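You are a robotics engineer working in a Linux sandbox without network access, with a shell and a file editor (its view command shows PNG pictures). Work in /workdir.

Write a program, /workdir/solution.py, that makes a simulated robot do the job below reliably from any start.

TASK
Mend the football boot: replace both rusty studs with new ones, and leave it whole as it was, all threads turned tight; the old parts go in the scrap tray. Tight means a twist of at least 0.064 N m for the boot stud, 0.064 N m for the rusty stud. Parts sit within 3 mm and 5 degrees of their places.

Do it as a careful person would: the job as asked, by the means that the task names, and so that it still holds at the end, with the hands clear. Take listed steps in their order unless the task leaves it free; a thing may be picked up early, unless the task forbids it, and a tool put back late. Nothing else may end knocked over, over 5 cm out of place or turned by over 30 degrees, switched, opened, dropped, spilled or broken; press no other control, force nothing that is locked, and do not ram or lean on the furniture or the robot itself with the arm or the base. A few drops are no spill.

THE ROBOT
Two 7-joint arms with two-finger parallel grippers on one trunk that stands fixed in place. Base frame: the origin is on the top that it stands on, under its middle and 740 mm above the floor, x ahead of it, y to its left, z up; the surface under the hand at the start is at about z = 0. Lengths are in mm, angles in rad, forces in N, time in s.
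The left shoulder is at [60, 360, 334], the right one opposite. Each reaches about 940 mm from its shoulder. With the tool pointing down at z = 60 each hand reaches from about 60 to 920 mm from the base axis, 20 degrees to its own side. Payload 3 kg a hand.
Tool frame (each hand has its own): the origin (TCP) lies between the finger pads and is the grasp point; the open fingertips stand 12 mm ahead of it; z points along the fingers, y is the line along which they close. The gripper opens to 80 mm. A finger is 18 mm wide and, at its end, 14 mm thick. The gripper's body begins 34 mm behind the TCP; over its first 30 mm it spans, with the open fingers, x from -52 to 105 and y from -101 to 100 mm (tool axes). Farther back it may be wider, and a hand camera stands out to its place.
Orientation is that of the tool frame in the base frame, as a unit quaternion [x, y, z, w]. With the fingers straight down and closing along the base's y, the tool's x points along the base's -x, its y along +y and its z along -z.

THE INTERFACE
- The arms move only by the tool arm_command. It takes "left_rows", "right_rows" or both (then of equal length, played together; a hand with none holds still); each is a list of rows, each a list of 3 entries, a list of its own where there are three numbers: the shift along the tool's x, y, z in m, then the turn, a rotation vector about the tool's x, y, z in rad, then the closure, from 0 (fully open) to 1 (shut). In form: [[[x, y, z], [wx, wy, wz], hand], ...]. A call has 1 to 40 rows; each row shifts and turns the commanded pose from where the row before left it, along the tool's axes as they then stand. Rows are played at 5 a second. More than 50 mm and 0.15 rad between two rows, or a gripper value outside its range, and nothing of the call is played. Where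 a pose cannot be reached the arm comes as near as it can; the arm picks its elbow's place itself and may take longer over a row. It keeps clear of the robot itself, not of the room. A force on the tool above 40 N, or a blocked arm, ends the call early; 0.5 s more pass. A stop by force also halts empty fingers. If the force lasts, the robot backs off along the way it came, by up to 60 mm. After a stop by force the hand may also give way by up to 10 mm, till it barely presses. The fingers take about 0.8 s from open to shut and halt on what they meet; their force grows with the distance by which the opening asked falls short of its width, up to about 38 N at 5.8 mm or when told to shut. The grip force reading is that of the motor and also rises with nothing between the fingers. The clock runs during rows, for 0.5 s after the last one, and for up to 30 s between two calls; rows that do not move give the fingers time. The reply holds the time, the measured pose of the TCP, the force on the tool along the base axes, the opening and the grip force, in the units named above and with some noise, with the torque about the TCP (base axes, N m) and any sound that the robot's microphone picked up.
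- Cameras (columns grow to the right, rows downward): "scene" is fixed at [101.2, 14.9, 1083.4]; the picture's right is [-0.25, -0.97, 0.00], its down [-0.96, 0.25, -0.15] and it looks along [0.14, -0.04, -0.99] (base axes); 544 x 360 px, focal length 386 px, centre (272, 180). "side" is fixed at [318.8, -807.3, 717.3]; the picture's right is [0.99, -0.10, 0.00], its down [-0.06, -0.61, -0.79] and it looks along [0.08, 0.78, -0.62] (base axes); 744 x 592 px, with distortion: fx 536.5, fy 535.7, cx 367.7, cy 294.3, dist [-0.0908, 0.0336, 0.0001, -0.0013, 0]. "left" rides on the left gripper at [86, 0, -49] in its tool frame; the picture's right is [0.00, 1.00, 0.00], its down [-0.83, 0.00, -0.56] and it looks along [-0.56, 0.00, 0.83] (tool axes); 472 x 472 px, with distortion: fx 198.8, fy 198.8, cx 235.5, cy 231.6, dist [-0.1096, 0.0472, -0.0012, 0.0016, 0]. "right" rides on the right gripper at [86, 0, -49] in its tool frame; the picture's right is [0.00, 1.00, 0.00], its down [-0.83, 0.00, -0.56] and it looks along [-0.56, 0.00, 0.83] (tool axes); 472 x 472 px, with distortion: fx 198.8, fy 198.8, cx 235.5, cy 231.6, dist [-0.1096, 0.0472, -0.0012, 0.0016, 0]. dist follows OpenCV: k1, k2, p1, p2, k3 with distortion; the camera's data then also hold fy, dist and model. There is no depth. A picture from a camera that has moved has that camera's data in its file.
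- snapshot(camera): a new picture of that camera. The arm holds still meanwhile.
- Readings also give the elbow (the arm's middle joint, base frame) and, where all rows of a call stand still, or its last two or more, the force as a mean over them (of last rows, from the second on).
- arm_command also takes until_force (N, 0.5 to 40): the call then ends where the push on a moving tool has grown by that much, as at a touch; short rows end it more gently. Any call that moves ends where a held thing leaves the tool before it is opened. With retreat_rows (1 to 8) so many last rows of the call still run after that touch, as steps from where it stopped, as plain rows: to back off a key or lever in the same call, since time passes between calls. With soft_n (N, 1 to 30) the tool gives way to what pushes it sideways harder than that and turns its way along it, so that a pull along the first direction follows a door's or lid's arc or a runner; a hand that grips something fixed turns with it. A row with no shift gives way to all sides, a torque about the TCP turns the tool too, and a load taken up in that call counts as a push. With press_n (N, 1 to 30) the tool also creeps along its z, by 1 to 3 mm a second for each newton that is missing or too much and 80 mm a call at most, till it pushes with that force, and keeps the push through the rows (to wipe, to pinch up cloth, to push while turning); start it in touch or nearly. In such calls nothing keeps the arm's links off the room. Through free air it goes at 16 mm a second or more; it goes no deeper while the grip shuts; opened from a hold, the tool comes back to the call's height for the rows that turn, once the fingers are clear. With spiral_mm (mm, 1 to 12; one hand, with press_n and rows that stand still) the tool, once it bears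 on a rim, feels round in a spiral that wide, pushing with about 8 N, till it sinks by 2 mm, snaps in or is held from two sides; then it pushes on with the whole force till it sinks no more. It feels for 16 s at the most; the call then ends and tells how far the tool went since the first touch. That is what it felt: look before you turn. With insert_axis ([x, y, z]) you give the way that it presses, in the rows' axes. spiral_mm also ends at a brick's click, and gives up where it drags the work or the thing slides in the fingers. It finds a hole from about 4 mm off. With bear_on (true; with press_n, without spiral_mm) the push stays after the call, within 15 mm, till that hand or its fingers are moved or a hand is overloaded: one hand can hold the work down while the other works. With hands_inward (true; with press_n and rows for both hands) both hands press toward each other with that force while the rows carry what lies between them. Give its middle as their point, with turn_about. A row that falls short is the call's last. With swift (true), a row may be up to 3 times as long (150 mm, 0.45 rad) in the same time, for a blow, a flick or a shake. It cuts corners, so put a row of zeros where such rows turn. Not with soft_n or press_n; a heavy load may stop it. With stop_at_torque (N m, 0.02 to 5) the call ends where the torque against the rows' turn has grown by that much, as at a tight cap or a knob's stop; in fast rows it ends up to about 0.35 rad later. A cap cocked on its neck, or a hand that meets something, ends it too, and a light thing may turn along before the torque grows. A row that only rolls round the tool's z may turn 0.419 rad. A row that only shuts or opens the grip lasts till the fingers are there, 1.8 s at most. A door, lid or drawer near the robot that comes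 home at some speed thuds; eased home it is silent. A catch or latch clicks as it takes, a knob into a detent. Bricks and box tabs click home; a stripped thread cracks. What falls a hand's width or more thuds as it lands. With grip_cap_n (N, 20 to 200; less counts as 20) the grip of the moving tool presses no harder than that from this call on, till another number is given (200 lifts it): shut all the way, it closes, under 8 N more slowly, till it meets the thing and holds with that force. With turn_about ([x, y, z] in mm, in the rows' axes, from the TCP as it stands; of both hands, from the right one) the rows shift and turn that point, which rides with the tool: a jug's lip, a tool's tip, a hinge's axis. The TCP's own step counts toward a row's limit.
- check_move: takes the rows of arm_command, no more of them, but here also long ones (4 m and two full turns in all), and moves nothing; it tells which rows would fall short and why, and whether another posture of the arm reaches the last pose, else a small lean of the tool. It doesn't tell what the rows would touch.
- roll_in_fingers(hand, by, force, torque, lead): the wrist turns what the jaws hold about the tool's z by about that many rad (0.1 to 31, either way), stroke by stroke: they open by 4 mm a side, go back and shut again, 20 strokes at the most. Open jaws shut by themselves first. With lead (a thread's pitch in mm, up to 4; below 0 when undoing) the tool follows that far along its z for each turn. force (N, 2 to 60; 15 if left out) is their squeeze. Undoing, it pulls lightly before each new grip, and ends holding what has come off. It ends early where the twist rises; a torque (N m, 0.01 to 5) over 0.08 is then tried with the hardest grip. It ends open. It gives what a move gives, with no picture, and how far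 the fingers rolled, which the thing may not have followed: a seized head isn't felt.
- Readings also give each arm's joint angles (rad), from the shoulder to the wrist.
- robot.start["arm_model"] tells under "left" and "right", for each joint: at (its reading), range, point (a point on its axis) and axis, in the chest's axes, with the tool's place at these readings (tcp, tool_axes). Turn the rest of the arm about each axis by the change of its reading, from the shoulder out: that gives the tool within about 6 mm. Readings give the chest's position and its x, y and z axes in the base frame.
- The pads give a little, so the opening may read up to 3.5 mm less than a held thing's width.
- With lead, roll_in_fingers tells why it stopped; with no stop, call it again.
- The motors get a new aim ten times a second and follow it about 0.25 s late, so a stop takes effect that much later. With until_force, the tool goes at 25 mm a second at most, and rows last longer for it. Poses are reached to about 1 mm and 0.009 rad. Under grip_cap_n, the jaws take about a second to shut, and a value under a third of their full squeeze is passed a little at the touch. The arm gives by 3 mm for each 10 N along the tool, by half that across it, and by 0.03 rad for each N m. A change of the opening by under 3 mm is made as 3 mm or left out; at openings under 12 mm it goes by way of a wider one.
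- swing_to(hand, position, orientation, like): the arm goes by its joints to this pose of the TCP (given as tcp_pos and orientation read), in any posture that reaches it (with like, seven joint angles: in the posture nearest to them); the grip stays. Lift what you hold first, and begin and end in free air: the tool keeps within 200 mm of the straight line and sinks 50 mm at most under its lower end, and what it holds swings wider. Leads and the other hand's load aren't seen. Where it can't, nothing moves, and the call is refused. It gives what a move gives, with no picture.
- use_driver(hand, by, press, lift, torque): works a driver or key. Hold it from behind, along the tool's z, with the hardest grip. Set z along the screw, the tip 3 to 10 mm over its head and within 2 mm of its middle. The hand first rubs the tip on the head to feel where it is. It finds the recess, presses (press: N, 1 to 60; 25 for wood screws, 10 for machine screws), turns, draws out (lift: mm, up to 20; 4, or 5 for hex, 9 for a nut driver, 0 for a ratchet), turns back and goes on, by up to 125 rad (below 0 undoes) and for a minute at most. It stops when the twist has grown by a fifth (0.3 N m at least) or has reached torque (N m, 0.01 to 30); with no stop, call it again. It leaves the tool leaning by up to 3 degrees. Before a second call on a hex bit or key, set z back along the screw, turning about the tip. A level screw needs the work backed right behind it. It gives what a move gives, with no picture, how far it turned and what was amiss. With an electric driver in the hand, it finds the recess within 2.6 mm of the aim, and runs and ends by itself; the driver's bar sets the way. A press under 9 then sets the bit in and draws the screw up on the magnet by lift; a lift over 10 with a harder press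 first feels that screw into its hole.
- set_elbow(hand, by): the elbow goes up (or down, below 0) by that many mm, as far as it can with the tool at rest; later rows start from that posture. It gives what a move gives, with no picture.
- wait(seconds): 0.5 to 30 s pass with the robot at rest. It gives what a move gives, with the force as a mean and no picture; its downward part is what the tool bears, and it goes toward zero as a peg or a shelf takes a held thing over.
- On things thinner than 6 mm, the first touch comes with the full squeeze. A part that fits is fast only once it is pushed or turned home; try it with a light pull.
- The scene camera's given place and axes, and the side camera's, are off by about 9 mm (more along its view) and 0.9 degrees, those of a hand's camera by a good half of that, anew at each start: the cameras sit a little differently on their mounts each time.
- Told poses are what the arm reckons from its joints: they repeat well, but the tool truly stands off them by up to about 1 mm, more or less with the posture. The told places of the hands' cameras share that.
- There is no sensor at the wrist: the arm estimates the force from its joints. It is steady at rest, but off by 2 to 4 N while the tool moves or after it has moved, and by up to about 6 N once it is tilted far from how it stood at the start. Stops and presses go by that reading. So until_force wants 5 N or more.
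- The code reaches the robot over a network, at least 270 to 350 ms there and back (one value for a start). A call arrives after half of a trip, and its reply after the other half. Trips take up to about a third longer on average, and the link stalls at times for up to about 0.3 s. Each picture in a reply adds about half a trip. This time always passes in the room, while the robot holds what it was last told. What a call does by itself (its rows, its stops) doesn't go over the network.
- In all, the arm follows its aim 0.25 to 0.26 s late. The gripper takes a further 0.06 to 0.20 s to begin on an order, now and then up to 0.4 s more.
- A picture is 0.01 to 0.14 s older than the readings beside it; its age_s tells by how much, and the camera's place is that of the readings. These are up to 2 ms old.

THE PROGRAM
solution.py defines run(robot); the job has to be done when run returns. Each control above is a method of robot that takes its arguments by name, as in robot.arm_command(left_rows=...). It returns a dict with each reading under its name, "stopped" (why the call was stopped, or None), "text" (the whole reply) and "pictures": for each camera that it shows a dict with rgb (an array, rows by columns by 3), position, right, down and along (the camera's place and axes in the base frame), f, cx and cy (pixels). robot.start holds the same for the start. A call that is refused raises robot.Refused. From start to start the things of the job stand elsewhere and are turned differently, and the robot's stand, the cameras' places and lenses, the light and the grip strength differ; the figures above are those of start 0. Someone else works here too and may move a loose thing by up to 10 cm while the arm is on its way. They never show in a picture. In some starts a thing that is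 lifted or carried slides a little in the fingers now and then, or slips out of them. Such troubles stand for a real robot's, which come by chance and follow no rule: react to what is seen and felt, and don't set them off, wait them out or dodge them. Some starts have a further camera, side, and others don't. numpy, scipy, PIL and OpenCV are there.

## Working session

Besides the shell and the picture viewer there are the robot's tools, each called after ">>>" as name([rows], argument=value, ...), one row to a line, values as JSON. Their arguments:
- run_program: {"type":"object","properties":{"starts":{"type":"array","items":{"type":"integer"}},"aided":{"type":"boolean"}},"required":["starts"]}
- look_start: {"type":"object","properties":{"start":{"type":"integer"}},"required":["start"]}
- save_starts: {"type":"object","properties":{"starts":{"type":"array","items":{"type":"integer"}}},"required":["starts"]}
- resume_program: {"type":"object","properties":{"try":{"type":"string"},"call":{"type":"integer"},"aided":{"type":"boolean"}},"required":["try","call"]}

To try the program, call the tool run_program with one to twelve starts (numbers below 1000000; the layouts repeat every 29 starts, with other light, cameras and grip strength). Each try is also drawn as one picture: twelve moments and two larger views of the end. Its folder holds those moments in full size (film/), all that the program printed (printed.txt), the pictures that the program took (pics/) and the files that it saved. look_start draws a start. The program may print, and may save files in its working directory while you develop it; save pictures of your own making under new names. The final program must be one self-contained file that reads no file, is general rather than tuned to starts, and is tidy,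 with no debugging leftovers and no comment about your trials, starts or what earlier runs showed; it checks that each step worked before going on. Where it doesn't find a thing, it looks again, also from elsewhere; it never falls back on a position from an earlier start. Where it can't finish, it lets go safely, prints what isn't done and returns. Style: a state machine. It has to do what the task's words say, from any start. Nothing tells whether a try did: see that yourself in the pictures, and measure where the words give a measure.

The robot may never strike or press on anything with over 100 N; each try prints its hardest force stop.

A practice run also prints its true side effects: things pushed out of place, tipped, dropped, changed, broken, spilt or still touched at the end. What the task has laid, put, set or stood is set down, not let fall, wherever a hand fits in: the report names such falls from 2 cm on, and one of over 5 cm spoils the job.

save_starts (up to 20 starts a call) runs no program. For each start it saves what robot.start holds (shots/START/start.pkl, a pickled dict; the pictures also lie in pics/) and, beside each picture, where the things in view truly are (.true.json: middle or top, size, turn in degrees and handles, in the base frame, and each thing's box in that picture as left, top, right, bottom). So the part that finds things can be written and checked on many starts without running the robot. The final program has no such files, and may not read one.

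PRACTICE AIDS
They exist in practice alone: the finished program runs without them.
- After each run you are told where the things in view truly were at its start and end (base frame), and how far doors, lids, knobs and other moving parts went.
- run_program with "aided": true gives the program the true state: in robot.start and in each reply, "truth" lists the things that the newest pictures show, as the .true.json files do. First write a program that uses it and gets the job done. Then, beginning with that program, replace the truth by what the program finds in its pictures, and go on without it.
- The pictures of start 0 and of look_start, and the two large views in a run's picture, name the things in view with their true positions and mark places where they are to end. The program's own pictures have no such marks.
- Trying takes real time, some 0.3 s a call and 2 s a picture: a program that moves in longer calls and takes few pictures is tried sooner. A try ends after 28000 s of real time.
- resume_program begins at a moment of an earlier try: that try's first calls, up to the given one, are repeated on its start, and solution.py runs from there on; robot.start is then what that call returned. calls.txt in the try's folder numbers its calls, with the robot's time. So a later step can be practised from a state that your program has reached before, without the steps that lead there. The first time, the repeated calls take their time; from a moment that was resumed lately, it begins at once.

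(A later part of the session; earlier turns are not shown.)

```bash
cd /workdir && cat src/i_job.py src/z_run.py
```

```text
# ---------------------------------------------------------------- the job

MOST_STEPS, MOST_TROUBLES = 150, 20
RUSTY_COUNT = 2
GOOD_MATCH = 0.6
PITCH, TIGHT = 0.8, 0.17                    # mm in a turn, N m
FULL_TURNS = 28.0                           # rad that a stud turns at least before it is home
OVERLOOKS = [((340, 260, 420), (170, 100, 420), (450, 60, 420)),
             ((280, 440, 420), (130, 190, 400), (320, 10, 440), (520, 330, 440))]
UNEXPLORED = [prism((170, 2000), (-2000, 2000), (0, LEAFLET_Z))] + wall_prisms(-330, 760, -700, 700)


class Job:
    """The state machine. Each state is a method that does a step, checks it and returns the next state."""

    def __init__(self, robot):
        self.robot, self.body, self.mounts = robot, Body(robot), {}
        self.boot = self.tray = self.block = None
        self.fixed, self.seats = [], []
        self.loose, self.searches = [], 0                     # the studs seen from close by
        self.spots = {True: [], False: []}                    # where rusty and new ones seem to be, seen from afar
        self.doubted = False                                  # whether the last pick was put off for another look
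        self.scrap, self.written_off = [], 0                  # rusty studs in the tray, and not to be found
        self.hand = self.held = None                          # the held stud is given in the tool frame
        self.held_tilt = 0.0                                  # the tool's tilt at which it lies level
        self.seat = self.door = None                          # the seat worked on, and the one to hand on from

    # ------------------------------------------------------------ what is where

    def prisms(self, *without):
        if not self.boot:
            return UNEXPLORED
        return self.fixed + tray_prisms(self.tray) + [
            thing.prism() for thing in self.seats + self.loose if thing not in without]

    def seats_with(self, stud):
        return [seat for seat in self.seats if seat.stud == stud]

    def astray(self):
        """How many rusty studs are neither on the boot nor in the tray."""
        return max(RUSTY_COUNT - len(self.seats_with("rusty")) - len(self.scrap) - self.written_off, 0)

    def in_tray(self, point):
        return tray_floor(self.tray).distance(point * [1, 1, 0]) < 0

    def floor_at(self, point):
        """The height of what a loose thing at this place lies on."""
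        low = np.array([point[0], point[1], 1.0])
        bases = [(boot_prisms(self.boot)[-1], PLATE_Z), (tray_floor(self.tray), TRAY_FLOOR_Z)]
        bases += [(block_prisms(self.block)[0], BLOCK_Z)] if self.block else []
        return max([top for base, top in bases if base.distance(low) < 0], default=0.0)

    def look(self, hand):
        picture = self.robot.snapshot(camera=hand)["pictures"][hand]
        view = View(picture, hand, self.body.pose(hand), self.body.width(hand), {h: self.body.q(h) for h in HANDS})
        view.remount(self.mounts.get(hand, np.zeros(4)))
        return view

    def go_near(self, goals, without=(), hands=HANDS, short=0):
        self.body.withdraw()
        return self.body.go_near(self.body.plan(goals, self.prisms(*without), hands), short)

    def look_at(self, target, distances, hands=HANDS):
        hand, _ = self.go_near(looks_at(target, self.prisms() + ROBOT_FIXED, distances), hands=hands)
        return self.look(hand)

    def look_round(self, places):
        """Pictures from high over the bench, each hand taking its own side."""
        views = []
        for hand, place in product(HANDS, places):
            try:
                self.go_near(overlooks(*place * MIRROR[other_hand(hand)]), hands=[hand])
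            except NoWay:
                continue
            views.append(self.look(hand))
        return views

    def look_into_tray(self, hands=HANDS):
        """Finds the tray again, and the rusty studs in it."""
        for distances in ((240, 300, 360), (420, 360), (200, 260)):
            view = self.look_at(self.tray.pos + TRAY_RIM_Z * UP, distances, hands)
            tray, score = find_tray([view])
            if score > 0.35:
                moved, self.tray = norm(tray.pos - self.tray.pos) > 25, tray
                if score > 0.45 and not moved:
                    self.scrap = rust_in(view, tray)
                    return
        raise Trouble("the scrap tray is not to be seen")

    def note_spots(self, views):
        hiding = [p for p in self.prisms(*self.loose) if p.centre[2] > BLOCK_Z / 2]
        self.spots = {rusty: [spot for spot in stud_spots(views, rusty, hiding, self.floor_at)
                              if not (rusty and self.in_tray(spot))] for rusty in self.spots}

    def move_seat(self, seat, place):
        """Takes a better measure of a seat's place, which tells of its neighbours' places as well."""
        shift = (place - seat.pos) * [1, 1, 0]
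        for other in [other for other in self.seats if norm(other.pos - seat.pos) < 100]:
            other.pos = other.pos + shift

    # ------------------------------------------------------------ the states

    def survey(self):
        """Finds the boot, the tray and all that is in the way."""
        views = []
        for places in OVERLOOKS:
            views += self.look_round(places)
            for hand in HANDS:
                own = [view for view in views if view.hand == hand]
                if own:
                    self.mounts[hand], _ = find_mount(own[:3])
            for view in views:
                view.remount(self.mounts[view.hand])
            (boot, boot_score), (tray, tray_score) = find_boot(views), find_tray(views)
            places = [boot.point(x, y, SEAT_Z) for x, y in SEATS]
            rust = [rust_on(views, place) for place in places]
            least = sorted(rust)[-RUSTY_COUNT]
            if boot_score > 0.35 and tray_score > 0.35 and least > 0.4:
                break
        else:
            raise Trouble("the boot with its rusty studs and the scrap tray are not to be seen")
        (block, block_score), (leaflet, leaflet_score) = find_block(views), find_leaflet(views)
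        self.boot, self.tray, self.block = boot, tray, block if block_score > 0.5 else None
        self.fixed = (boot_prisms(boot) + wall_prisms(*find_bench(views)) + (block_prisms(block) if self.block else [])
                      + (leaflet_prisms(leaflet) if leaflet_score > 0.5 else []))
        self.seats = [Seat(place, "rusty" if share >= least else "good") for place, share in zip(places, rust)]
        self.note_spots(views)
        return self.choose

    def choose(self):
        """Old studs out first, then new ones in. A new stud is stood in the seat that is easiest to get at,
        and handed on from there as long as another seat is empty."""
        missing, standing = self.seats_with("missing"), self.seats_with("standing")
        if self.astray():
            return self.pick
        if self.seats_with("rusty"):
            self.seat = self.seats_with("rusty")[0]
            return self.unscrew
        if standing:
            self.seat = standing[0]
            return self.unscrew if missing and self.seat is self.door else self.tighten
        return self.pick if missing else self.check

    def unscrew(self):
        """Takes the stud out of a seat, with the hand that can best carry it on."""
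        seat, body = self.seat, self.body
        rusty = seat.stud == "rusty"
        held = Stud(np.array([0, 0, 12.0]), tool_axes(0), rusty)
        target = (self.seats_with("missing") + [seat])[0]
        goals = tray_poses(held, self.tray, self.scrap) if rusty else top_grasps(target.pos, 20)
        onward = {hand: min([12.0] + [way.cost for way in body.plan(goals, self.prisms(target), [hand])])
                  for hand in HANDS}
        height, was = 13.5 if rusty else 16.0, seat.pos
        hand, _ = self.go_near(top_grasps(seat.pos, height), [seat], onward, short=2)
        if rusty and not self.centre_on(hand, seat):
            seat.stud = "missing"
            return self.search
        self.close_in(hand, seat.pos - was)
        for _ in range(6):
            if "come off" in self.turn_stud(hand, seat, by=-25, lead=-PITCH / 2):
                break
            body.feel_along(hand, [(seat.pos + (height + 0.5) * UP, body.pose(hand)[1])], GENTLE, 8)
        else:
            raise Trouble("the stud does not come off")
        body.grip(hand, 0)
        self.hand, self.held, self.held_tilt = hand, held, 0.0
        body.back_out(hand)
        seat.stud = "missing"
        return self.discard if rusty else self.insert

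    def centre_on(self, hand, seat):
        """Measures a seat's place by its rusty stud; tells whether that is there. A hand camera judges best
        across the fingers, so it looks from two sides."""
        pos, rot = self.body.pose(hand)
        middle, views = seat.pos + MIDDLE * UP, []
        for roll in (-0.8, 0.8):
            self.body.glide(hand, [(pos, rot @ turn(2, roll))], BRISK)
            views.append(self.look(hand))
        self.body.glide(hand, [(pos, rot)], BRISK)
        fits = [Patch(view, middle, "brown").fit(upright, middle, (0, 0.5)) for view in views]
        if min(match for _, match in fits) < GOOD_MATCH:
            if rust_on(views, seat.pos) > 0.3:
                raise Trouble("the rusty stud is not to be made out")
            return False
        across = np.array([unit(np.cross(stud.middle - view.pos, UP)) for (stud, _), view in zip(fits, views)])
        offsets = [line @ (stud.pos - seat.pos) for line, (stud, _) in zip(across, fits)]
        self.move_seat(seat, seat.pos + np.append(np.linalg.solve(across[:, :2], offsets), 0))
        return True

    def close_in(self, hand, shift):
        """Goes the last steps of an approach, which put the open fingers round a stud."""
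        if not self.body.feel_along(hand, self.body.amend(hand, shift), GENTLE, 8):
            raise Trouble("the fingers do not get round the stud")

    def turn_stud(self, hand, seat, **options):
        """Rolls the stud in a seat. In a long roll the hand settles on the seat's axis."""
        stopped = self.body.roll(hand, **options) or ""
        rolled = self.body.readings["fingers rolled"]
        if self.body.width(hand) < EMPTY:
            seat.stud = "rusty" if seat.stud == "rusty" else "missing"
            raise Trouble("there is no stud between the fingers")
        seat.turned += rolled
        if abs(rolled) > 10 and not stopped:
            seat.felt.append(self.body.pose(hand)[0])
            self.move_seat(seat, np.mean(seat.felt, 0))
        return stopped

    def discard(self):
        """Sets the rusty stud down in the tray."""
        hand, body = self.hand, self.body
        for _ in range(4):
            try:
                _, goal = self.go_near(tray_poses(self.held, self.tray, self.scrap), hands=[hand], short=4)
            except NoWay:
                return self.set_down
            tray, score = find_tray([self.look(hand)])
            in_place = score > 0.3 and norm(tray.pos - self.tray.pos) < 18 and abs(np.sin(tray.yaw - self.tray.yaw)) < 0.3
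            if in_place and self.lower(hand, goal):
                self.scrap.append(body.pose(hand)[0] * [1, 1, 0])
                self.let_go(goal.opening)
                return self.choose
            self.look_into_tray([hand])
        raise Trouble("the rusty stud cannot be set down in the tray")

    def lower(self, hand, goal):
        """Lowers what the hand holds till it touches; tells whether that is where it should be."""
        body = self.body
        here = body.pose(hand)[0]
        steps = [pose for pose in body.way_back[hand][:0:-1] if norm(pose[0] - goal.pos) < norm(here - goal.pos) - 3]
        if steps and not body.feel_along(hand, steps, force=8):
            return False
        body.feel_along(hand, [(goal.pos - 8 * UP, goal.rot)], TOUCHING, 6)
        return norm(body.pose(hand)[0] - goal.pos) < 8

    def let_go(self, opening):
        self.body.grip(self.hand, opening)
        self.held = None
        self.body.back_out(self.hand)

    def search(self):
        """Looks for loose studs again, each time from elsewhere."""
        self.loose = []
        if self.astray():
            self.look_into_tray()
        views = self.look_round(OVERLOOKS[self.searches % 2])
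        self.searches += 1
        for x, y in ((-90, 90), (70, 90), (70, -90), (-90, -90)) if self.searches % 3 == 0 else ():
            try:
                views.append(self.look_at(self.boot.point(x, y), (260, 320)))
            except NoWay:
                continue
        tray, score = find_tray(views)
        if score > 0.35 and norm(tray.pos - self.tray.pos) > 15:
            self.tray = tray
        self.note_spots(views)
        return self.choose

    def inspect(self, spot, rusty):
        """Looks at a place from close by and notes the loose studs round it."""
        view = self.look_at(spot, (140, 180, 230, 290))
        near = [speck for speck in specks(view, rusty, self.floor_at) if norm(speck - spot) < 130]
        self.loose = [stud for stud in self.loose if norm(stud.middle - spot) > 18]
        for point in [spot] + near:
            if all(norm(point - stud.middle) > 15 for stud in self.loose) and in_sight(view, point, self.fixed, 0):
                stud, match = fit_loose(view, point, self.floor_at(point))
                if match > GOOD_MATCH and not (stud.rusty and self.in_tray(point)):
                    self.loose.append(stud)
        for spots in self.spots.values():
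            spots[:] = [other for other in spots if all(norm(other - stud.middle) > 18 for stud in self.loose)]

    def wanted_studs(self):
        rusty = self.astray() > 0
        needed = self.astray() or len(self.seats_with("missing"))
        while self.spots[rusty] and sum(stud.rusty == rusty for stud in self.loose) < needed:
            try:
                self.inspect(self.spots[rusty].pop(0), rusty)
            except NoWay:
                continue
        return [stud for stud in self.loose if stud.rusty == rusty]

    def grasps(self, studs):
        """Approaches to loose studs: to fit one at once or, where that is not easy, to fetch it."""
        self.body.withdraw()
        found = []
        for stud in studs:
            if not stud.rusty and abs(stud.axis[2]) < 0.5:
                found += self.body.plan(noted(fitting_grasps(stud), (stud, True)), self.prisms(stud))
        for stud in studs if all(approach.cost > 3.5 for approach in found) else ():
            prisms = self.prisms(stud)
            goals = [goal for hand in HANDS for goal in fetching_grasps(stud, Room(hand, prisms, PARKED[0]))]
            found += self.body.plan(noted(goals, (stud, False)), prisms, dict.fromkeys(HANDS, 2.0))
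        return sorted(found, key=lambda approach: approach.cost)

    def pick(self):
        """Takes up a loose stud."""
        body, studs = self.body, self.wanted_studs()
        if not studs:
            if self.searches < 6:
                return self.search
            if not self.astray():
                return None
            self.written_off, self.searches = self.written_off + self.astray(), 0
            return self.choose
        hand, goal = body.go_near(self.grasps(studs), short=2)
        stud, fitting = goal.note
        view, shift = self.look(hand), np.zeros(3)
        if in_sight(view, stud.middle, self.fixed, 0):
            again, match = fit_loose(view, stud.middle, self.floor_at(stud.middle))
            if match > 0.5 and norm(again.middle - stud.middle) < 6:
                shift = goal.rot[:, 1] * (goal.rot[:, 1] @ (again.middle - stud.middle))
            elif not self.doubted:
                self.doubted = True
                self.inspect(stud.middle, stud.rusty)
                return self.choose
        self.doubted = False
        self.loose.remove(stud)
        self.spots[stud.rusty].insert(0, stud.middle)
        self.close_in(hand, shift)
        width = body.grip(hand, 0)
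        self.hand, self.held, self.held_tilt = hand, stud.seen_from(*body.pose(hand)), np.degrees(np.arcsin(goal.rot[2, 0]))
        self.held.pos[1] = -MIDDLE * self.held.axis[1]
        body.back_out(hand)
        self.spots[stud.rusty].pop(0)
        self.searches = 0
        if fitting and width < CORNERS + 0.5:
            return self.insert
        return self.discard if stud.rusty else self.set_down

    def set_down(self):
        """Lays the held stud on an open part of the bench, where it is easy to take up again."""
        hand, prisms = self.hand, self.prisms()
        spots = grid(np.arange(200, 561, 40), np.arange(-560, 561, 40), (0,))
        high = np.min([p.distance(spots + 60 * UP) for p in prisms + ROBOT_FIXED if p.centre[2] > 20], 0)
        low = np.min([p.distance(spots) for p in prisms], 0)
        merit = np.minimum(high, 190) + np.minimum(low, 100) - norm(spots - [330, 0, 0]) / 10
        goals = []
        for _ in range(4):
            spot = spots[merit.argmax()]
            merit[norm(spots - spot) < 120] = -np.inf
            trials = [goal for yaw in YAWS[::2] for goal in noted(fitting_grasps(lying(spot + FLATS / 2 * UP, yaw)), yaw)]
            holds = [hold for h in HANDS for hold in footholds(Room(h, prisms, PARKED[0]), trials, PARKED[0], 12)]
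            for yaw in YAWS:
                rot = tool_axes(yaw, self.held_tilt)
                if abs(rot[2] @ self.held.axis) > 0.7:
                    rot = tool_axes(yaw, 42 if self.held_tilt < 6 else -28)
                ease = [min([4.0] + [least for least, _, goal, _ in holds
                                     if np.cos(goal.note - bearing(rot @ self.held.axis) - off) > 0.95])
                        for off in (-0.5, 0, 0.5)]
                lowest = max(-(self.held.points() @ rot[2]).min(), TIP_AHEAD * -rot[2, 2] + FINGER_HALF * abs(rot[2, 0]))
                goals.append(Goal(spot + (lowest + FLOOR_GAP) * UP, rot, np.mean(ease), 36.0))
        _, goal = self.go_near(goals, hands=[hand], short=1)
        if not self.lower(hand, goal):
            raise Trouble("something is in the way of setting the stud down")
        self.spots[self.held.rusty].insert(0, goal.pos * [1, 1, 0] + FLATS / 2 * UP)
        self.let_go(goal.opening)
        return self.choose

    def insert(self):
        """Stands the held stud in an empty seat."""
        hand, body = self.hand, self.body
        from_above = self.held.axis[2] < -0.7
        seats = [seat for seat in self.seats_with("missing") if not (from_above and seat is self.seat)] or [self.seat]
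        goals = [goal for seat in seats for goal in noted(standing_poses(self.held, seat.pos), seat)]
        _, goal = self.go_near(goals, hands=[hand], short=1)
        seat = goal.note
        for reach in (0, 4, 6):
            if not self.lower(hand, goal):
                raise Trouble("the stud does not come to rest on its seat")
            seat.stud, seat.turned, self.door = "standing", 0.0, None if from_above else seat
            if reach:
                body.play(hand, [STILL] * 3, press_n=6, spiral_mm=reach, insert_axis=(-UP @ goal.rot).tolist())
            if self.is_fast(hand):
                body.amend(hand, (body.pose(hand)[0] - goal.pos) * [1, 1, 0])
                self.let_go(goal.opening)
                return self.choose
            seat.stud = "missing"
        raise Trouble("the stud does not go into its seat")

    def is_fast(self, hand):
        """Tells by a light pull whether the thread has taken the held stud."""
        pos, rot = self.body.pose(hand)
        return not self.body.feel_along(hand, [(pos + 8 * UP, rot)], TOUCHING, 6)

    def tighten(self):
        """Screws a standing stud home. One that jams on the way, or turns without end, is taken out again."""
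        seat, body = self.seat, self.body
        hand, goal = self.go_near(top_grasps(seat.pos, 17.0), [seat], short=2)
        self.close_in(hand, np.zeros(3))
        tight = False
        while not tight and seat.turned < 3 * FULL_TURNS:
            before = seat.turned
            stopped = self.turn_stud(hand, seat, by=25, lead=PITCH, torque=TIGHT)
            if seat.turned - before < 1.3:
                if "torque" not in stopped:
                    raise Trouble(f"the stud cannot be turned: {stopped}")
                tight = True
        body.grip(hand, goal.opening)
        body.back_out(hand)
        if not tight or seat.turned < FULL_TURNS:
            return self.unscrew
        seat.stud = "good"
        return self.choose

    def check(self):
        """A last look: both rusty studs have to lie in the tray."""
        self.look_into_tray()
        return self.choose if self.astray() else None

    def recover(self):
        """After a trouble: gets the hands clear, and puts down what one of them still holds."""
        body = self.body
        if self.held and body.opening[self.hand] > 0:
            self.held = None
        for hand in HANDS:
            if 0 < body.opening[hand] < 24:
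                body.grip(hand, 26)
        body.withdraw()
        if self.held:
            return self.discard if self.held.rusty else self.set_down
        return self.choose if self.seats else self.survey

    def leave(self):
        """Puts down what is still held, and takes both arms away."""
        body = self.body
        if self.held and body.opening[self.hand] == 0:
            try:
                self.set_down()
            except Trouble:
                pos, rot = body.pose(self.hand)
                body.way_back[self.hand] = [(pos * [1, 1, 0], rot), (pos + 20 * UP, rot)]
                body.feel_along(self.hand, body.way_back[self.hand][:1], force=6)
                self.let_go(30)
        body.withdraw()
        for hand in HANDS:
            body.swing(Room(hand, self.prisms(), body.q(other_hand(hand))), PARKED[0], body.width(hand))

    def undone(self):
        if not self.seats:
            return ["the boot was not found, so no stud is replaced"]
        lacks = {"rusty": "a rusty stud is still on the boot", "missing": "a seat of the boot has no stud",
                 "standing": "a new stud is not tight"}
        lost = ["a rusty stud is not in the scrap tray"] * (self.astray() + self.written_off)
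        return [lacks[seat.stud] for seat in self.seats if seat.stud != "good"] + lost


def noted(goals, note):
    for goal in goals:
        goal.note = note
    return goals


def run(robot):
    job = Job(robot)
    state, troubles = job.survey, 0
    for _ in range(MOST_STEPS):
        try:
            state = state()
        except (Trouble, robot.Refused) as trouble:
            print(f"{state.__name__}: {trouble}")
            state, troubles = job.recover, troubles + 1
        if state is None or troubles > MOST_TROUBLES:
            break
    try:
        job.leave()
    except (Trouble, robot.Refused) as trouble:
        print(f"leave: {trouble}")
    for what in job.undone():
        print("Not done:", what)
```

```bash
cd /workdir && cat src/f_view.py src/g_find.py src/h_studs.py
```

```text
# ---------------------------------------------------------------- pictures

def blurred(image, sigma):
    return cv2.GaussianBlur(image.astype(np.float32), (0, 0), sigma)


def best_of(score, start, spans, rounds=4, count=600):
    """Climbs to a peak of the score, which takes many rows of parameters at once."""
    random = np.random.default_rng(0)
    best, spans = np.array(start, float), np.array(spans, float)
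    for _ in range(rounds):
        trials = np.vstack([best, best + random.uniform(-1, 1, (count, len(best))) * spans])
        scores = score(trials)
        best, spans = trials[scores.argmax()], spans / 2
    return best, scores.max()


def bench_colour(colour):
    """The commonest strong yellow: the measure against which all colours are taken."""
    yellow = colour[(np.abs(colour[..., 0] - 0.2) < 0.25) & (colour[..., 1] < -0.4) & (colour[..., 2] > 4.1)]
    middle = np.array([0.2, -0.8, 4.9], np.float32)
    for tolerance in (0.6, 0.2):
        alike = yellow[norm(yellow[:, :2] - middle[:2]) < tolerance]
        if len(alike) > 300:
            middle = np.median(alike, 0)
    return middle


# Colours as they differ from the bench's: lowest and highest redness, blueness and lightness.
COLOURS = {"bench": ((-0.2, 0.16), (-0.6, 0.17), (-1.5, 2)),
           "pale": ((-0.4, 0.03), (0.3, 2), (-0.7, 2)),
           "steel": ((-0.5, 0.06), (0.3, 2), (-1.0, 2)),
           "dark": ((-0.6, 0.2), (0.25, 2), (-4, -0.8)),
           "brown": ((0.1, 0.62), (-0.3, 0.4), (-1.5, 0.25)),
           "red": ((0.45, 3), (0.25, 2), (-2, 1)),
           "wood": ((-0.02, 0.22), (0.15, 0.45), (-0.25, 0.6))}


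class View:
    """A hand camera's picture, with the pose and the opening of the hand and both arms' joint angles."""

    def __init__(self, picture, hand, pose, width, q):
        self.picture, self.hand, self.pose, self.width, self.q = picture, hand, pose, width, q
        self.remount(np.zeros(4))
        rgb = picture["rgb"].astype(np.float32)
        logs = np.log(blurred(rgb, 0.7) + 6)
        colour = np.dstack([logs[..., 0] - logs[..., 1], logs[..., 2] - logs[..., 1],
                            blurred(np.log(rgb.mean(2) + 12), 0.6)])
        self.colour = colour - bench_colour(colour)
        self.red, self.blue, self.light = cv2.split(self.colour)

    def likeness(self, colour):
        """For each pixel, from 0 to 1, how well it has one of the COLOURS."""
        low, high = np.array(COLOURS[colour], np.float32).T
        return np.clip(0.5 + np.minimum(self.colour - low, high - self.colour) / [0.12, 0.16, 0.3], 0, 1).min(-1)

    def unhidden(self):
        """1 for the pixels that the hand itself does not cover, else 0."""
        pos, rot = self.pose
        finger = np.vstack([grid((-11, 11), (-2, 15), (14,)), grid((-15, 15), (2, 33), (-40,))]) + [0, self.width / 2, 0]
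        mask = np.ones(self.light.shape, np.float32)
        for part in (finger, finger * [1, -1, 1]):
            cv2.fillConvexPoly(mask, cv2.convexHull(self.project(pos + part @ rot.T).astype(np.int32)), 0)
        mask[int(self.project(pos + rot @ [30, 0, -33])[1]):] = 0
        return mask

    def remount(self, mount):
        """Takes the camera to sit off its told place by a shift along its own axes and a roll."""
        axes = np.column_stack([self.picture[name] for name in ("right", "down", "along")])
        self.pos, self.axes = self.picture["position"] + axes @ mount[:3], axes @ turn(2, mount[3])

    def pixels(self, seen):
        """Columns and rows of points given in the camera's axes; they lie outside the picture if not in view."""
        k1, k2, p1, p2, k3 = self.picture.get("dist", np.zeros(5))
        depth = np.maximum(seen[..., 2], 1e-3)
        x, y = np.clip(seen[..., 0] / depth, -2, 2), np.clip(seen[..., 1] / depth, -2, 2)
        r2 = x * x + y * y
        gain = 1 + r2 * (k1 + r2 * (k2 + r2 * k3))
        x, y = x * gain + 2 * p1 * x * y + p2 * (r2 + 2 * x * x), y * gain + 2 * p2 * x * y + p1 * (r2 + 2 * y * y)
        f = self.picture["f"]
        return np.stack([x * f + self.picture["cx"], y * self.picture.get("fy", f) + self.picture["cy"]], -1)

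    def project(self, points):
        return self.pixels((points - self.pos) @ self.axes)

    @staticmethod
    def sample(image, pixels):
        flat = pixels.reshape(-1, 2).astype(np.float32)
        rows = np.resize(flat, (len(flat) // 1024 + 1, 1024, 2))
        values = cv2.remap(image, rows, None, cv2.INTER_LINEAR, borderMode=cv2.BORDER_CONSTANT, borderValue=0)
        return values.reshape(-1, *image.shape[2:])[:len(flat)].reshape(pixels.shape[:-1] + image.shape[2:])


def pad_edges(width, reach):
    """Pairs of points just on and just off the black finger pads, in the tool frame."""
    front, back, thick = TIP_AHEAD, -2.9, 9.2
    edges = ([(FINGER_HALF, y, front, 0.5, 0, 0.8) for y in np.linspace(2.5, 7.5, 7)]
             + [(-FINGER_HALF, y, back, -0.5, 0, -0.8) for y in np.linspace(2.5, 7, 7)]
             + [(FINGER_HALF, thick, z, 0, 1, 0) for z in np.linspace(-1, 9, 7)]
             + [(x, thick - 0.9, back, 0, 1, 0) for x in (-6, -3, 0, 3)])
    edges = np.array(edges, float) + [0, width / 2, 0, 0, 0, 0]
    edges = np.vstack([edges, edges * [1, -1, 1, 1, -1, 1]])
    return np.array([edges[:, :3] - reach * edges[:, 3:], edges[:, :3] + reach * edges[:, 3:]])


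def find_mount(views):
    """How a hand's camera really sits, told by where its pictures show the finger pads."""
    def contrast(mounts, reach):
        total = 0
        for view in views:
            view.remount(np.zeros(4))
            pos, rot = view.pose
            seen = (pos + pad_edges(view.width, reach).reshape(-1, 3) @ rot.T - view.pos) @ view.axes
            seen = (seen - mounts[:, None, :3]) @ turn(2, mounts[:, 3])
            on, off = np.split(view.sample(view.light, view.pixels(seen)), 2, 1)
            total = total + np.sqrt(np.clip(off - on, 0, 1.5) + 0.05).mean(1) - 0.3 * (on.mean(1) + 1)
        return total / len(views)

    shifts = grid(np.arange(-14, 15), np.arange(-14, 15), np.arange(-20, 21, 2), (0,))
    mount = shifts[contrast(shifts, 1.5).argmax()]
    return best_of(lambda mounts: contrast(mounts, 0.6), mount, (1.2, 1.2, 2.5, 0.025), rounds=5)


# ---------------------------------------------------------------- finding the large things

MAP_CORNER, MAP_SIZE, MAP_CELL = np.array([-330.0, -960.0]), (380, 640), 3.0


def map_points(z):
    cells = np.moveaxis(np.indices(MAP_SIZE), 0, -1) * MAP_CELL + MAP_CORNER
    return np.dstack([cells, np.full(MAP_SIZE, float(z))])


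def top_map(views, colour, z):
    """How much the pictures show a colour at height z, from -1 to 1; 0 where none of them looks."""
    total, weight = 0.0, 0.02
    for view in views:
        points = map_points(z)
        pixels = view.project(points)
        trust = view.sample(view.unhidden(), pixels) * np.clip(300 / norm(points - view.pos), 0, 1) ** 3
        total, weight = total + trust * (2 * view.sample(view.likeness(colour), pixels) - 1), weight + trust
    return (total / weight).astype(np.float32)


def locate(views, signs, yaws):
    """The place that agrees best with the signs of a thing, and how well, from -1 to 1.
    A sign is (colour, height, weight, points that have this colour, or lack it if the weight is below 0)."""
    sharp = {(colour, z): None for colour, z, _, _ in signs}
    sharp = {key: top_map(views, *key) for key in sharp}
    soft = {key: blurred(image, 1.5) for key, image in sharp.items()}

    def agreement(places, maps):
        cells, spin = (places[:, :2] - MAP_CORNER) / MAP_CELL @ [1j, 1], np.exp(-1j * places[:, 2])
        total = 0
        for colour, z, weight, points in signs:
            at = (cells[:, None] + spin[:, None] * (points @ [1j, 1] / MAP_CELL)).astype(np.complex64)
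            total = total + weight * View.sample(maps[colour, z], at[..., None].view(np.float32)).mean(1)
        return total / sum(abs(sign[2]) for sign in signs)

    spots = grid(np.arange(-100, 700, 12), np.arange(-700, 700, 12))
    tries = [np.column_stack([spots, np.full(len(spots), yaw)]) for yaw in yaws]
    tries = sorted(((places[scores.argmax()], scores.max()) for places in tries for scores in [agreement(places, soft)]),
                   key=lambda pair: -pair[1])
    best, score = max((best_of(lambda places: agreement(places, sharp), start, (12, 12, 0.15), 5, 300)
                       for start, _ in tries[:3]), key=lambda pair: pair[1])
    return Place(np.array([best[0], best[1], 0.0]), best[2]), score


def rectangle(length, width, step=12.0):
    """Points along the outline of a rectangle."""
    xs, ys = (np.linspace(-side / 2, side / 2, int(side / step) + 2) for side in (length, width))
    return np.vstack([grid(xs, ys[[0, -1]]), grid(xs[[0, -1]], ys[1:-1])])


def sole_outline(grown):
    xs, halves = np.array([(-136, 0), (-130, 17), (-120, 30), (-100, 41), (-80, 46.5), (-50, 48.5), (-20, 45.5), (10, 42),
                           (55, 38.3), (80, 38), (100, 36), (120, 27), (133, 14), (138, 0)]).T
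    points = np.vstack([np.column_stack([xs, halves]), np.column_stack([xs, -halves])[-2:0:-1]])
    along = unit(np.roll(points, -1, 0) - np.roll(points, 1, 0))
    return points + grown * along[:, ::-1] * [-1, 1]


def find_boot(views):
    across = np.arange(-30, 31, 12)
    signs = [("pale", SOLE_Z, 1.0, sole_outline(-4)), ("pale", SOLE_Z, -1.0, sole_outline(4)),
             ("brown", SOLE_Z + 2, 0.7, grid((32, 46), across)), ("pale", SOLE_Z, 0.4, grid((23, 55), across))]
    return locate(views, signs, np.radians(np.arange(0, 360, 7.5)))


def find_tray(views):
    length, width = TRAY_SIZE
    signs = [("red", TRAY_RIM_Z, 1.0, rectangle(length - 8, width - 8)),
             ("red", TRAY_RIM_Z, -0.6, rectangle(length + 14, width + 14))]
    return locate(views, signs, np.radians(np.arange(0, 180, 10)))


def find_block(views):
    signs = [("wood", BLOCK_Z, 1.0, rectangle(BLOCK_SIZE - 10, BLOCK_SIZE - 10)),
             ("bench", BLOCK_Z, 0.6, rectangle(BLOCK_SIZE + 20, BLOCK_SIZE + 20))]
    return locate(views, signs, np.radians(np.arange(0, 90, 15)))


def find_leaflet(views):
    half = LEAFLET_WIDTH / 2
    across = np.linspace(12 - half, half - 12, 16)
    signs = [("bench", 0, 1.0, grid((-9,), across)), ("pale", 0, 1.0, grid((9,), across))]
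    for z in (30, 90):
        back = (z * LEAFLET_DEPTH / LEAFLET_Z,)
        signs += [("pale", z, 0.4, grid(back, (8 - half, half - 8))), ("bench", z, 0.4, grid(back, (-8 - half, half + 8)))]
    return locate(views, signs, np.radians(np.arange(0, 360, 4)))


def find_bench(views):
    """The back, front, right and left edges of the bench, as far as it is seen."""
    bare = np.max([top_map([view], "bench", 0) for view in views], 0) > 0.2
    pieces, _ = ndimage.label(ndimage.binary_opening(bare, iterations=3))
    seen = map_points(0)[pieces == np.bincount(pieces[pieces > 0]).argmax()]
    return seen[:, 0].min(), seen[:, 0].max(), seen[:, 1].min(), seen[:, 1].max()


# ---------------------------------------------------------------- finding studs

def rings(corners, *radii_and_heights):
    angles = (np.arange(corners) + 0.5) * 2 * np.pi / corners
    return np.array([radius * heading(a) + z * UP for radius, z in radii_and_heights for a in angles])


# Points whose hulls are a stud's hexagon, cone and thread, as they look.
STUD_PARTS = [rings(6, (9.2, 0), (9.2, 9)), rings(12, (7.4, 9), (6.3, 14.5), (4, HEAD)),
              rings(8, (THREAD_RADIUS, -THREAD), (THREAD_RADIUS, 0))]


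def lying(middle, angle):
    rot = np.column_stack([heading(angle + np.pi / 2), UP, heading(angle)])
    return Stud(middle - rot[:, 2] * MIDDLE, rot)


def on_tip(middle, angle):
    return Stud(middle + UP * MIDDLE, tool_axes(angle))


def upright(middle, angle):
    return Stud(middle - UP * MIDDLE, turn(2, angle))


def in_sight(view, point, prisms, margin):
    """Whether the line of sight to a point passes all prisms and both arms."""
    sight = view.pos - point
    ray = point + np.arange(14, norm(sight) - 60, 8)[:, None] * unit(sight)
    arms = [norm(ray[:, None] - link_balls(hand, view.q[hand])) - LINK_BALLS[:, 4] for hand in HANDS]
    return (view.sample(view.unhidden(), view.project(point[None]))[0] > 0.9
            and all(gap.min(initial=np.inf) > margin for gap in arms + [p.distance(ray) for p in prisms + ROBOT_FIXED]))


def rust_on(views, seat):
    """How much rust the pictures show over a seat, from 0 to 1."""
    points = seat + rings(6, (3, 6), (3, 12))
    seen = [view.sample(view.unhidden(), view.project(points)) for view in views]
    like = [view.sample(view.likeness("brown"), view.project(points)) for view in views]
    return np.sum(np.multiply(seen, like)) / (np.sum(seen) + 1e-6)


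def rust_in(view, tray):
    """The places of the rusty studs in the tray. A speck of twice a stud's size counts for two."""
    xs, ys = (np.arange(4 - side / 2, side / 2 - 4) for side in TRAY_SIZE)
    points = (tray.pos + grid(xs, ys, (TRAY_FLOOR_Z + 10,)) @ tray.axes.T).reshape(len(xs), len(ys), 3)
    rust = view.sample(view.likeness("brown") * view.unhidden(), view.project(points)) > 0.5
    pieces, count = ndimage.label(ndimage.binary_opening(rust, iterations=3))
    pieces = [points[pieces == number + 1] * [1, 1, 0] for number in range(count)]
    return [piece.mean(0) for piece in pieces for least in (90, 360) if len(piece) > least]


def specks(view, rusty, floor_at):
    """The middles of the specks of rust or of steel in a picture that are as large as a stud."""
    points = map_points(FLATS / 2)
    image = view.sample(view.likeness("brown" if rusty else "steel"), view.project(points))
    pieces, _ = ndimage.label(ndimage.binary_opening(image > 0.5, np.ones((3, 3))))
    for number, box in enumerate(ndimage.find_objects(pieces), 1):
        piece = points[box][pieces[box] == number]
        if max(pieces[box].shape) * MAP_CELL < 55 and 130 < len(piece) * MAP_CELL ** 2 < 1000:
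            middle = piece.mean(0)
            yield middle + (view.pos - middle) * floor_at(middle) / (view.pos - middle)[2]


def stud_spots(views, rusty, prisms, floor_at):
    """Where loose studs seem to be; those on which the pictures agree best come first."""
    def shows(view, point):
        return norm(view.pos - point) < 650 and in_sight(view, point, prisms, 2)

    found = [(view, middle) for view in views for middle in specks(view, rusty, floor_at) if shows(view, middle)]
    found.sort(key=lambda pair: norm(pair[0].pos - pair[1]))
    spots = []
    for _, middle in found:
        if all(norm(middle - spot) > 18 for _, spot in spots):
            agreeing = sum(norm(other - middle) < 18 for _, other in found)
            spots.append((agreeing / (0.5 + sum(shows(view, middle) for view in views)), middle))
    return [spot for _, spot in sorted(spots, key=lambda pair: -pair[0])]


class Patch:
    """A picture's part round a point, as if looked at straight, and how far it stands out from the ground there."""
    SIZE, CELL = 200, 0.25

    def __init__(self, view, middle, colour=None):
        sight = unit(middle - view.pos)
        right = unit(np.cross(view.axes[:, 1], sight))
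        self.eye, self.axes = view.pos, np.column_stack([right, np.cross(sight, right), sight])
        self.focal = norm(middle - view.pos) / self.CELL
        cells = np.moveaxis(np.indices((self.SIZE, self.SIZE))[::-1], 0, -1) - self.SIZE / 2
        pixels = view.project(middle + self.CELL * cells @ self.axes[:, :2].T)
        self.colour, self.seen = view.sample(view.colour, pixels), view.sample(view.unhidden(), pixels) > 0.9
        if colour:
            self.odd = view.sample(view.likeness(colour), pixels)
        else:
            apart = self.colour - (np.median(self.colour[self.seen], 0) if self.seen.any() else 0)
            apart = np.maximum(norm(apart[..., :2]) / 0.24, apart[..., 2] / 0.5)
            self.odd = np.minimum(np.clip(apart - 0.5, 0, 1), 1 - view.sample(view.likeness("bench"), pixels) ** 2)

    def outline(self, stud):
        mask = np.zeros(self.odd.shape, np.uint8)
        for part in STUD_PARTS:
            seen = (stud.pos + part @ stud.rot.T - self.eye) @ self.axes
            pixels = seen[:, :2] / seen[:, 2:] * self.focal + self.SIZE / 2
            cv2.fillConvexPoly(mask, cv2.convexHull((pixels * 8).astype(np.int32)), 1, shift=3)
        return mask

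    def match(self, stud):
        """From 0 to 1: how well the stud's outline parts what stands out from what does not."""
        inside = self.outline(stud)
        rim = cv2.dilate(inside, np.ones((25, 25), np.uint8)) - inside
        return cv2.mean(self.odd, inside * self.seen)[0] - cv2.mean(self.odd, rim * self.seen)[0]

    def fit(self, stance, middle, angles):
        """The stud of this stance that matches best, moved on the level from the given middle, and its match."""
        def placed(x):
            return stance(middle + [x[0], x[1], 0], x[2] / 10)

        def climb(start, tolerance):
            simplex = np.vstack([start, start + 12 * tolerance * np.eye(3)])
            return optimize.minimize(lambda x: -self.match(placed(x)), start, method="Nelder-Mead",
                                     options=dict(initial_simplex=simplex, xatol=tolerance, fatol=1))

        rough = min((climb(np.array([0, 0, 10 * angle]), 0.3) for angle in angles), key=lambda result: result.fun)
        best = climb(rough.x, 0.06)
        stud = placed(best.x)
        stud.rusty = bool(cv2.mean(self.colour, self.outline(stud))[0] > 0.12)
        return stud, -best.fun


def fit_loose(view, middle, floor):
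    """The loose stud near a point, and how well it matches the picture."""
    patch = Patch(view, middle)
    return max(patch.fit(lying, np.array([*middle[:2], floor + FLATS / 2]), YAWS[::3]),
               patch.fit(on_tip, np.array([*middle[:2], floor + HEAD - MIDDLE]), (0, 0.5)), key=lambda fit: fit[1])
```

```bash
cd /workdir && cat dev/log.py dev/drun.py dev/b.sh dev/L.sh dev/S.sh dev/env.py dev/rebuild.py dev/sub.py; ls tmp dev; cat tmp/t3.py
```

```text
# ======== dev logging
import pickle, time
np.set_printoptions(precision=2, suppress=True, linewidth=200)
def log(*a):
    with open('log.txt','a') as f: print(*a,file=f)
class Logged:
    def __init__(s, robot):
        s.r=robot; s.start=robot.start; s.Refused=robot.Refused; s.n=0; s.last=robot.start; s.truth=robot.start.get('truth'); s.quiet=True
    def __getattr__(s, name):
        def f(**k):
            s.n+=1
            try: r=getattr(s.r,name)(**k)
            except s.Refused as e:
                log(f'[{s.n}] {name} REFUSED',str(e)[:200]); raise
            if name=='snapshot':
                s.truth=r.get('truth')
                pickle.dump({**{a:b for a,b in s.last.items() if a!='arm_model'},**r},open(f's{s.n:03d}.pkl','wb'))
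                log(f'[{s.n}] snap',k['camera']); return r
            if name=='check_move':
                if 'every row' not in r['text']: log(f'[{s.n}] check',r['text'][:200])
                return r
            s.last=r
            h=k.get('hand') or ('left' if 'left_rows' in k else 'right')
            extra=[l for l in r['text'].split('\n') if l.strip() and not l.startswith(('left_','chest','right_','left j','right j','time'))]
            opt={a:b for a,b in k.items() if a not in('hand','left_rows','right_rows','position','orientation','like')}
            n=len(k.get(h+'_rows',[])) or ''
            dq='dq %.2f'%np.abs(np.array(k['like'])-r[h+'_joint angles']).max() if 'like' in k else ''
            log(f'[{s.n}] t{r["time"]:.0f} {name[:5]} {h[0]} {n} {opt or ""} ->',r[h+'_tcp_pos'],'w',r[h+'_width'],'F',r[h+'_force'],dq,*extra,*(['q',np.array(r[h+'_joint angles'])] if dq else []))
            return r
        return f
def true_studs(truth):
    out=[]
    for t in truth:
        if 'stud' in t['name']:
            R=turn(2,np.radians(t['yaw']))@turn(0,np.radians(t['tilt']))
            out.append(Stud(np.array(t['centre'],float)-R[:,2]*6.5,R,t['name']=='rusty stud'))
    return out
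def show(robot,near,rad=40):
    print('   truth',[(t['name'][:5],t['centre'],t['yaw'],t['tilt'],t['foot_top_z']) for t in robot.truth if 'stud' in t['name'] and norm(np.array(t['centre'])-near)<rad])
def held(robot,b,h):
    p,R=b.pose(h)
    for s in true_studs(robot.truth):
        if norm(s.pos-p)<28: print('   in tool: base',(s.pos-p)@R,'axis',s.axis@R,'x',s.rot[:,0]@R,'world',s.pos,s.axis)

# ======== dev run
import traceback
def tstuds(robot): return true_studs(robot.truth or [])
def near_true(robot,p):
    S=tstuds(robot)
    return min(S,key=lambda s:norm(s.middle-p)) if S else None
def run(robot):
    robot=Logged(robot); job=Job(robot); state=job.survey; n=0
    g=globals(); fl=g['fit_loose']
    def fit2(view,middle,floor):
        s,m=fl(view,middle,floor); t=near_true(robot,s.middle)
        log('  fit %.2f'%m,s.middle.round(),'ax',s.axis.round(1),'rusty' if s.rusty else '','' if t is None else 'err %s tool %s ang %.0f'%((s.middle-t.middle).round(1),((s.middle-t.middle)@view.pose[1]).round(1),np.degrees(np.arccos(min(1,abs(s.axis@t.axis))))))
        return s,m
    g['fit_loose']=fit2
    gn=job.body.go_near
    def gn2(A,short=0):
        h,goal=gn(A,short); a=[a for a in A if a.goal is goal and a.room.hand==h][0]
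        log('  near',h[0],'#%d/%d c%.1f'%([x is a for x in A].index(True),len(A),a.cost),goal.pos.round(),'y%.0f t%.0f o%.0f n%d'%(np.degrees(bearing(goal.rot[:,0])),np.degrees(np.arcsin(goal.rot[2,0])),goal.opening,len(a.path)))
        return h,goal
    job.body.go_near=gn2
    lo=job.lower
    def lo2(h,goal):
        if robot.truth is not None:
            job.look(h); t=near_true(robot,job.body.pose(h)[0]); t=(t or job.held).seen_from(*job.body.pose(h))
            log('  before lowering: held mid',job.held.middle.round(1),job.held.axis.round(2),'true',t.middle.round(1),t.axis.round(2),'w',job.body.width(h))
        return lo(h,goal)
    job.lower=lo2
    bo=job.body.back_out
    def bo2(h):
        had=len(job.body.way_back[h])>1; bo(h)
        if had and job.held is not None and h==job.hand and robot.truth:
            job.look(h); t=near_true(robot,job.body.pose(h)[0]); t=(t or job.held).seen_from(*job.body.pose(h))
            log('  held mid',job.held.middle.round(1),job.held.axis.round(2),'true',t.middle.round(1),t.axis.round(2),'w',job.body.width(h))
    job.body.back_out=bo2
    troubles=0
    while state and n<90 and troubles<8:
        n+=1; log('##',state.__name__,'call',robot.n,'t%.0f'%job.body.readings['time'])
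        try:
            was=state.__name__; state=state()
            if was in('survey',): log('  seats',[(s.stud,s.pos.round(1).tolist()) for s in job.seats if s.stud!='good'],'spots',[s.round().tolist() for s in job.spots[False][:4]],job.mounts)
            if was in('unscrew','tighten'): log('  seat',job.seat.stud,job.seat.pos.round(1),'turned %.1f'%job.seat.turned)
            if was in('check','search'): log('  scrap',[p.round() for p in job.scrap],'spots',{k:[s.round().tolist() for s in v[:5]] for k,v in job.spots.items()})
        except (Trouble,robot.Refused) as e:
            log('TROUBLE',e); print('TROUBLE',was,robot.n,e); state=job.recover; troubles+=1
        except Exception:
            traceback.print_exc(); return
    try: job.leave()
    except Trouble as e: print('leave',e)
    print('undone',job.undone(),'states',n)
#!/bin/bash
# usage: b.sh files...   (concatenates into solution.py)
cd /workdir; cat "$@" > solution.py; python3 -c "import ast;ast.parse(open('solution.py').read())"; wc -l solution.py
#!/bin/bash
# condensed log
sed -e "s,head pan. tilt: \[[^]]*\],," -e "s,stops so far: [0-9]*. the hardest at [0-9]* N,," -e 's/ q \[.*$//' -e 's/; the commanded pose now.*$//' -e 's/the force on the tool changed by as much as was asked/FORCE/' -e "s/{'until_force': \([0-9]*\)}/u\1/" -e 's/ (right hand)//; s/ (left hand)//' "$1" | cut -c1-${2:-230}
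#!/bin/bash
# S.sh dir from to [width]: log lines between two call numbers
/workdir/dev/L.sh $1/log.txt 400 | awk -v a=$2 -v b=$3 '/^\[[0-9]+\]/{n=substr($1,2)+0} n>=a&&n<=b' | sed -e "s/'insert_axis': \[[^]]*\]//; s/the [a-z]* tool went since the first touch://; s/stopped in row/stop/; s/arm_c //; s/'force': 15, //" | cut -c1-${4:-170}
import glob,os,sys
os.chdir('/workdir')
exec(''.join(open(f).read() for f in sorted(glob.glob('src/[a-y]_*.py'))+['dev/log.py']))
sys.path.insert(0,'/workdir/dev'); from mont import mont
exec(open('dev/layouts.py').read())
def load(f,h=None):
    r=pickle.load(open(f,'rb')); h=h or list(r['pictures'])[0]
    v=View(r['pictures'][h],h,(np.array(r[h+'_tcp_pos']),Rotation.from_quat(r[h+'_orientation']).as_matrix()),r[h+'_width'],{x:np.array(r[x+'_joint angles']) for x in HANDS}); v.truth=r.get('truth'); v.r=r; v.f=f
    return v
def run_views(d,calib=True):
    V=[load(f) for f in sorted(glob.glob(d+'/s[0-9]*.pkl'))]
    if os.path.exists(d+'/tags.pkl'):
        i,tags=pickle.load(open(d+'/tags.pkl','rb'))
        for v in V: v.tag=tags.get(int(v.f[-7:-4]),''); v.layout=i
    if calib:
        for h in HANDS:
            vs=[v for v in V if v.hand==h]
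            if not vs: continue
            m,s=find_mount(vs[:3])
            for v in vs: v.remount(m); v.mount=m
    return V
def crop(v,X,half=40,s=4,pts=None,lines=None):
    u=v.project(np.asarray(X,float)); x0,y0=int(u[0])-half,int(u[1])-half
    M=np.array([[s,0,-x0*s+(s-1)/2],[0,s,-y0*s+(s-1)/2]],float)
    im=cv2.warpAffine(np.ascontiguousarray(v.picture['rgb'][:,:,::-1]),M,(2*half*s,2*half*s),flags=cv2.INTER_CUBIC)
    for P,c in (pts or []):
        for p in np.asarray(P).reshape(-1,2)*s+M[:,2]: cv2.circle(im,(int(round(p[0])),int(round(p[1]))),1,c,-1)
    return im
_M={}
def view_of(d,n):
    v=load(f'{d}/s{n:03d}.pkl')
    if (d,v.hand) not in _M:
        V0=[load(f) for f in sorted(glob.glob(d+'/s[0-9]*.pkl'))[:6]]
        _M[d,v.hand]=find_mount([x for x in V0 if x.hand==v.hand])[0]
    v.remount(_M[d,v.hand]); return v
def tiles(ims,cols):
    ims=list(ims)
    while len(ims)%cols: ims.append(np.zeros_like(ims[0]))
    return np.vstack([np.hstack(ims[i:i+cols]) for i in range(0,len(ims),cols)])
def label(im,t):
    cv2.putText(im,t,(3,14),cv2.FONT_HERSHEY_SIMPLEX,0.45,(0,255,255),1); return im
exec(open('/workdir/dev/env.py').read())
class Fake:
    Refused=Exception
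    def __init__(s,r): s.start=r
def rebuild(d,n=6):
    V=run_views(d,calib=False)
    job=Job(Fake(V[n-1].r)); it=iter([V[:n],V[n:n+8]])
    job.look_round=lambda places: next(it)
    job.survey(); return job,V
def sub(f,a,b,n=1):
    f='/workdir/src/'+f if '/' not in f else f
    s=open(f).read(); assert s.count(a)>=1,(f,a); assert n==0 or s.count(a)==n,(f,a,s.count(a)); open(f,'w').write(s.replace(a,b))
dev:
L.sh
S.sh
b.sh
base.py
drun.py
e1.py
e10.py
e11.py
e12.py
e13.py
e14.py
e15.py
e2.py
e3.py
e4.py
e5.py
e6.py
e7.py
e8.py
e9.py
env.py
kin.py
l0.py
layouts.py
log.py
mont.py
p1.py
p2.py
p3.py
rebuild.py
rect.py
sub.py
truth.py
util.py

tmp:
a.png
c1.py
c2.py
c3.py
c4.py
d1.py
d2.py
f0.txt
f1.txt
f2.txt
fa.txt
fb.txt
feas.py
feas2.py
hard.py
l.png
m.png
m1.png
m2.png
mk.py
mounts.pkl
o.png
t.py
t1.py
t2.py
t3.py
tab.py
v1.py
v2.py
v3.py
v4.py
v5.py
exec(open('/workdir/dev/env.py').read())
import re
out=[]
for d in ['runs/035_start60','runs/035_start67','runs/035_start62','runs/035_start71','runs/034_start57','runs/035_start83','runs/035_start77','runs/035_start59']:
    L=open(d+'/log.txt').read().split('\n'); last=None; k=0
    for i,l in enumerate(L):
        if 'before lowering' in l and '[ 0.98' in l.split('true')[0] and 'near' in L[i-2] and 't78' in L[i-2]:
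            n=int(re.match(r'\[(\d+)',L[i-1]).group(1)); v=view_of(d,n); k+=1
            if k>3: break
            p,R=v.pose
            out.append(label(crop(v,p+R@[5,0,8],37,4),d[-2:]+' '+l.split('true')[1].split(']')[0]+' w'+l.split('w ')[-1]))
cv2.imwrite('tmp/a.png',tiles(out[:16],4)); print(len(out))
```

```bash
cd /workdir && ls src_bak1 src_bak2 && grep -n "def insert" -A32 src_bak2/i_job.py; for s in 62 83; do echo == $s; grep -n "## " runs/035_start$s/log.txt | tr '\n' ';' | cut -c1-1200; done
```

```text
src_bak1:
a_head.py
b_arm.py
c_plan.py
d_things.py
e_body.py
f_view.py
g_find.py
h_studs.py
i_job.py

src_bak2:
a_head.py
b_arm.py
c_plan.py
d_things.py
e_body.py
f_view.py
g_find.py
h_studs.py
i_job.py
z_run.py
344:    def insert(self):
345-        """Stands the held stud in an empty seat."""
346-        hand, body = self.hand, self.body
347-        from_above = self.held.axis[2] < -0.7
348-        seats = [seat for seat in self.seats_with("missing") if not (from_above and seat is self.seat)] or [self.seat]
349-        goals = [goal for seat in seats for goal in noted(standing_poses(self.held, seat.pos), seat)]
350-        _, goal = self.go_near(goals, hands=[hand], short=1)
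351-        seat = goal.note
352-        if not self.lower(hand, goal):
353-            raise Trouble("the stud does not come to rest on its seat")
354-        down = (-UP @ body.pose(hand)[1]).tolist()
355-        felt = body.play(hand, [STILL] * 3, press_n=6, spiral_mm=5, insert_axis=down) or ""
356-        off = body.pose(hand)[0] - goal.pos
357-        body.amend(hand, off * [1, 1, 0])
358-        if "sank" not in felt or not -5.5 < off[2] < 2.5:
359-            raise Trouble("the stud does not go into its seat")
360-        seat.stud, seat.turned, self.door = "standing", 0.0, None if from_above else seat
361-        self.let_go(goal.opening)
362-        return self.choose
363-
364-    def tighten(self):
365-        """Screws a standing stud home. One that jams on the way, or turns without end, is taken out again."""
366-        seat, body = self.seat, self.body
367-        hand, goal = self.go_near(top_grasps(seat.pos, 17.0), [seat], short=2)
368-        self.close_in(hand, np.zeros(3))
369-        tight = False
370-        while not tight and seat.turned < 3 * FULL_TURNS:
371-            before = seat.turned
372-            stopped = self.turn_stud(hand, seat, by=25, lead=PITCH, torque=TIGHT)
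373-            if seat.turned - before < 1.3:
374-                if "torque" not in stopped:
375-                    raise Trouble(f"the stud cannot be turned: {stopped}")
376-                tight = True
== 62
1:## survey call 0 t0;25:## choose call 16 t23;26:## unscrew call 16 t23;50:## discard call 37 t244;62:## choose call 47 t266;63:## unscrew call 47 t266;87:## discard call 68 t509;100:## choose call 79 t531;101:## pick call 79 t531;128:## insert call 101 t574;154:## recover call 122 t626;158:## set_down call 124 t630;169:## choose call 133 t655;170:## pick call 133 t655;195:## insert call 154 t697;220:## recover call 174 t746;224:## set_down call 176 t750;235:## choose call 185 t771;236:## pick call 185 t771;260:## insert call 205 t813;284:## recover call 224 t859;288:## set_down call 226 t863;298:## choose call 234 t884;299:## pick call 234 t884;323:## insert call 254 t924;342:## choose call 270 t973;343:## unscrew call 270 t973;363:## insert call 287 t1055;375:## choose call 297 t1075;376:## tighten call 297 t1075;387:## choose call 306 t1252;388:## pick call 306 t1252;406:## choose call 321 t1282;407:## pick call 321 t1282;422:## set_down call 333 t1310;433:## choose call 342 t1336;434:## pick call 342 t1336;456:## insert call 360 t1372;478:## recover call 377 t1418;482:## set_down call 379 t1422;492:## choose call 387 t1441;493:## pick call 387 t1441;517:## recover call 407 t14
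== 83
1:## survey call 0 t0;23:## choose call 14 t20;24:## unscrew call 14 t20;70:## discard call 57 t419;85:## choose call 70 t445;86:## unscrew call 70 t445;111:## discard call 92 t663;123:## choose call 102 t684;124:## pick call 102 t684;153:## set_down call 126 t759;163:## choose call 134 t780;164:## pick call 134 t780;186:## insert call 152 t815;214:## recover call 175 t866;218:## set_down call 177 t869;231:## choose call 188 t893;232:## pick call 188 t893;252:## insert call 204 t918;266:## choose call 216 t940;267:## unscrew call 216 t940;283:## insert call 229 t990;296:## choose call 240 t1013;297:## tighten call 240 t1013;309:## recover call 250 t1157;312:## choose call 252 t1163;313:## tighten call 252 t1163;324:## choose call 261 t1224;325:## pick call 261 t1224;340:## set_down call 273 t1262;353:## choose call 284 t1292;354:## pick call 284 t1292;377:## insert call 303 t1326;405:## choose call 327 t1375;406:## tighten call 327 t1375;424:## choose call 343 t1599;425:## check call 343 t1599;
```

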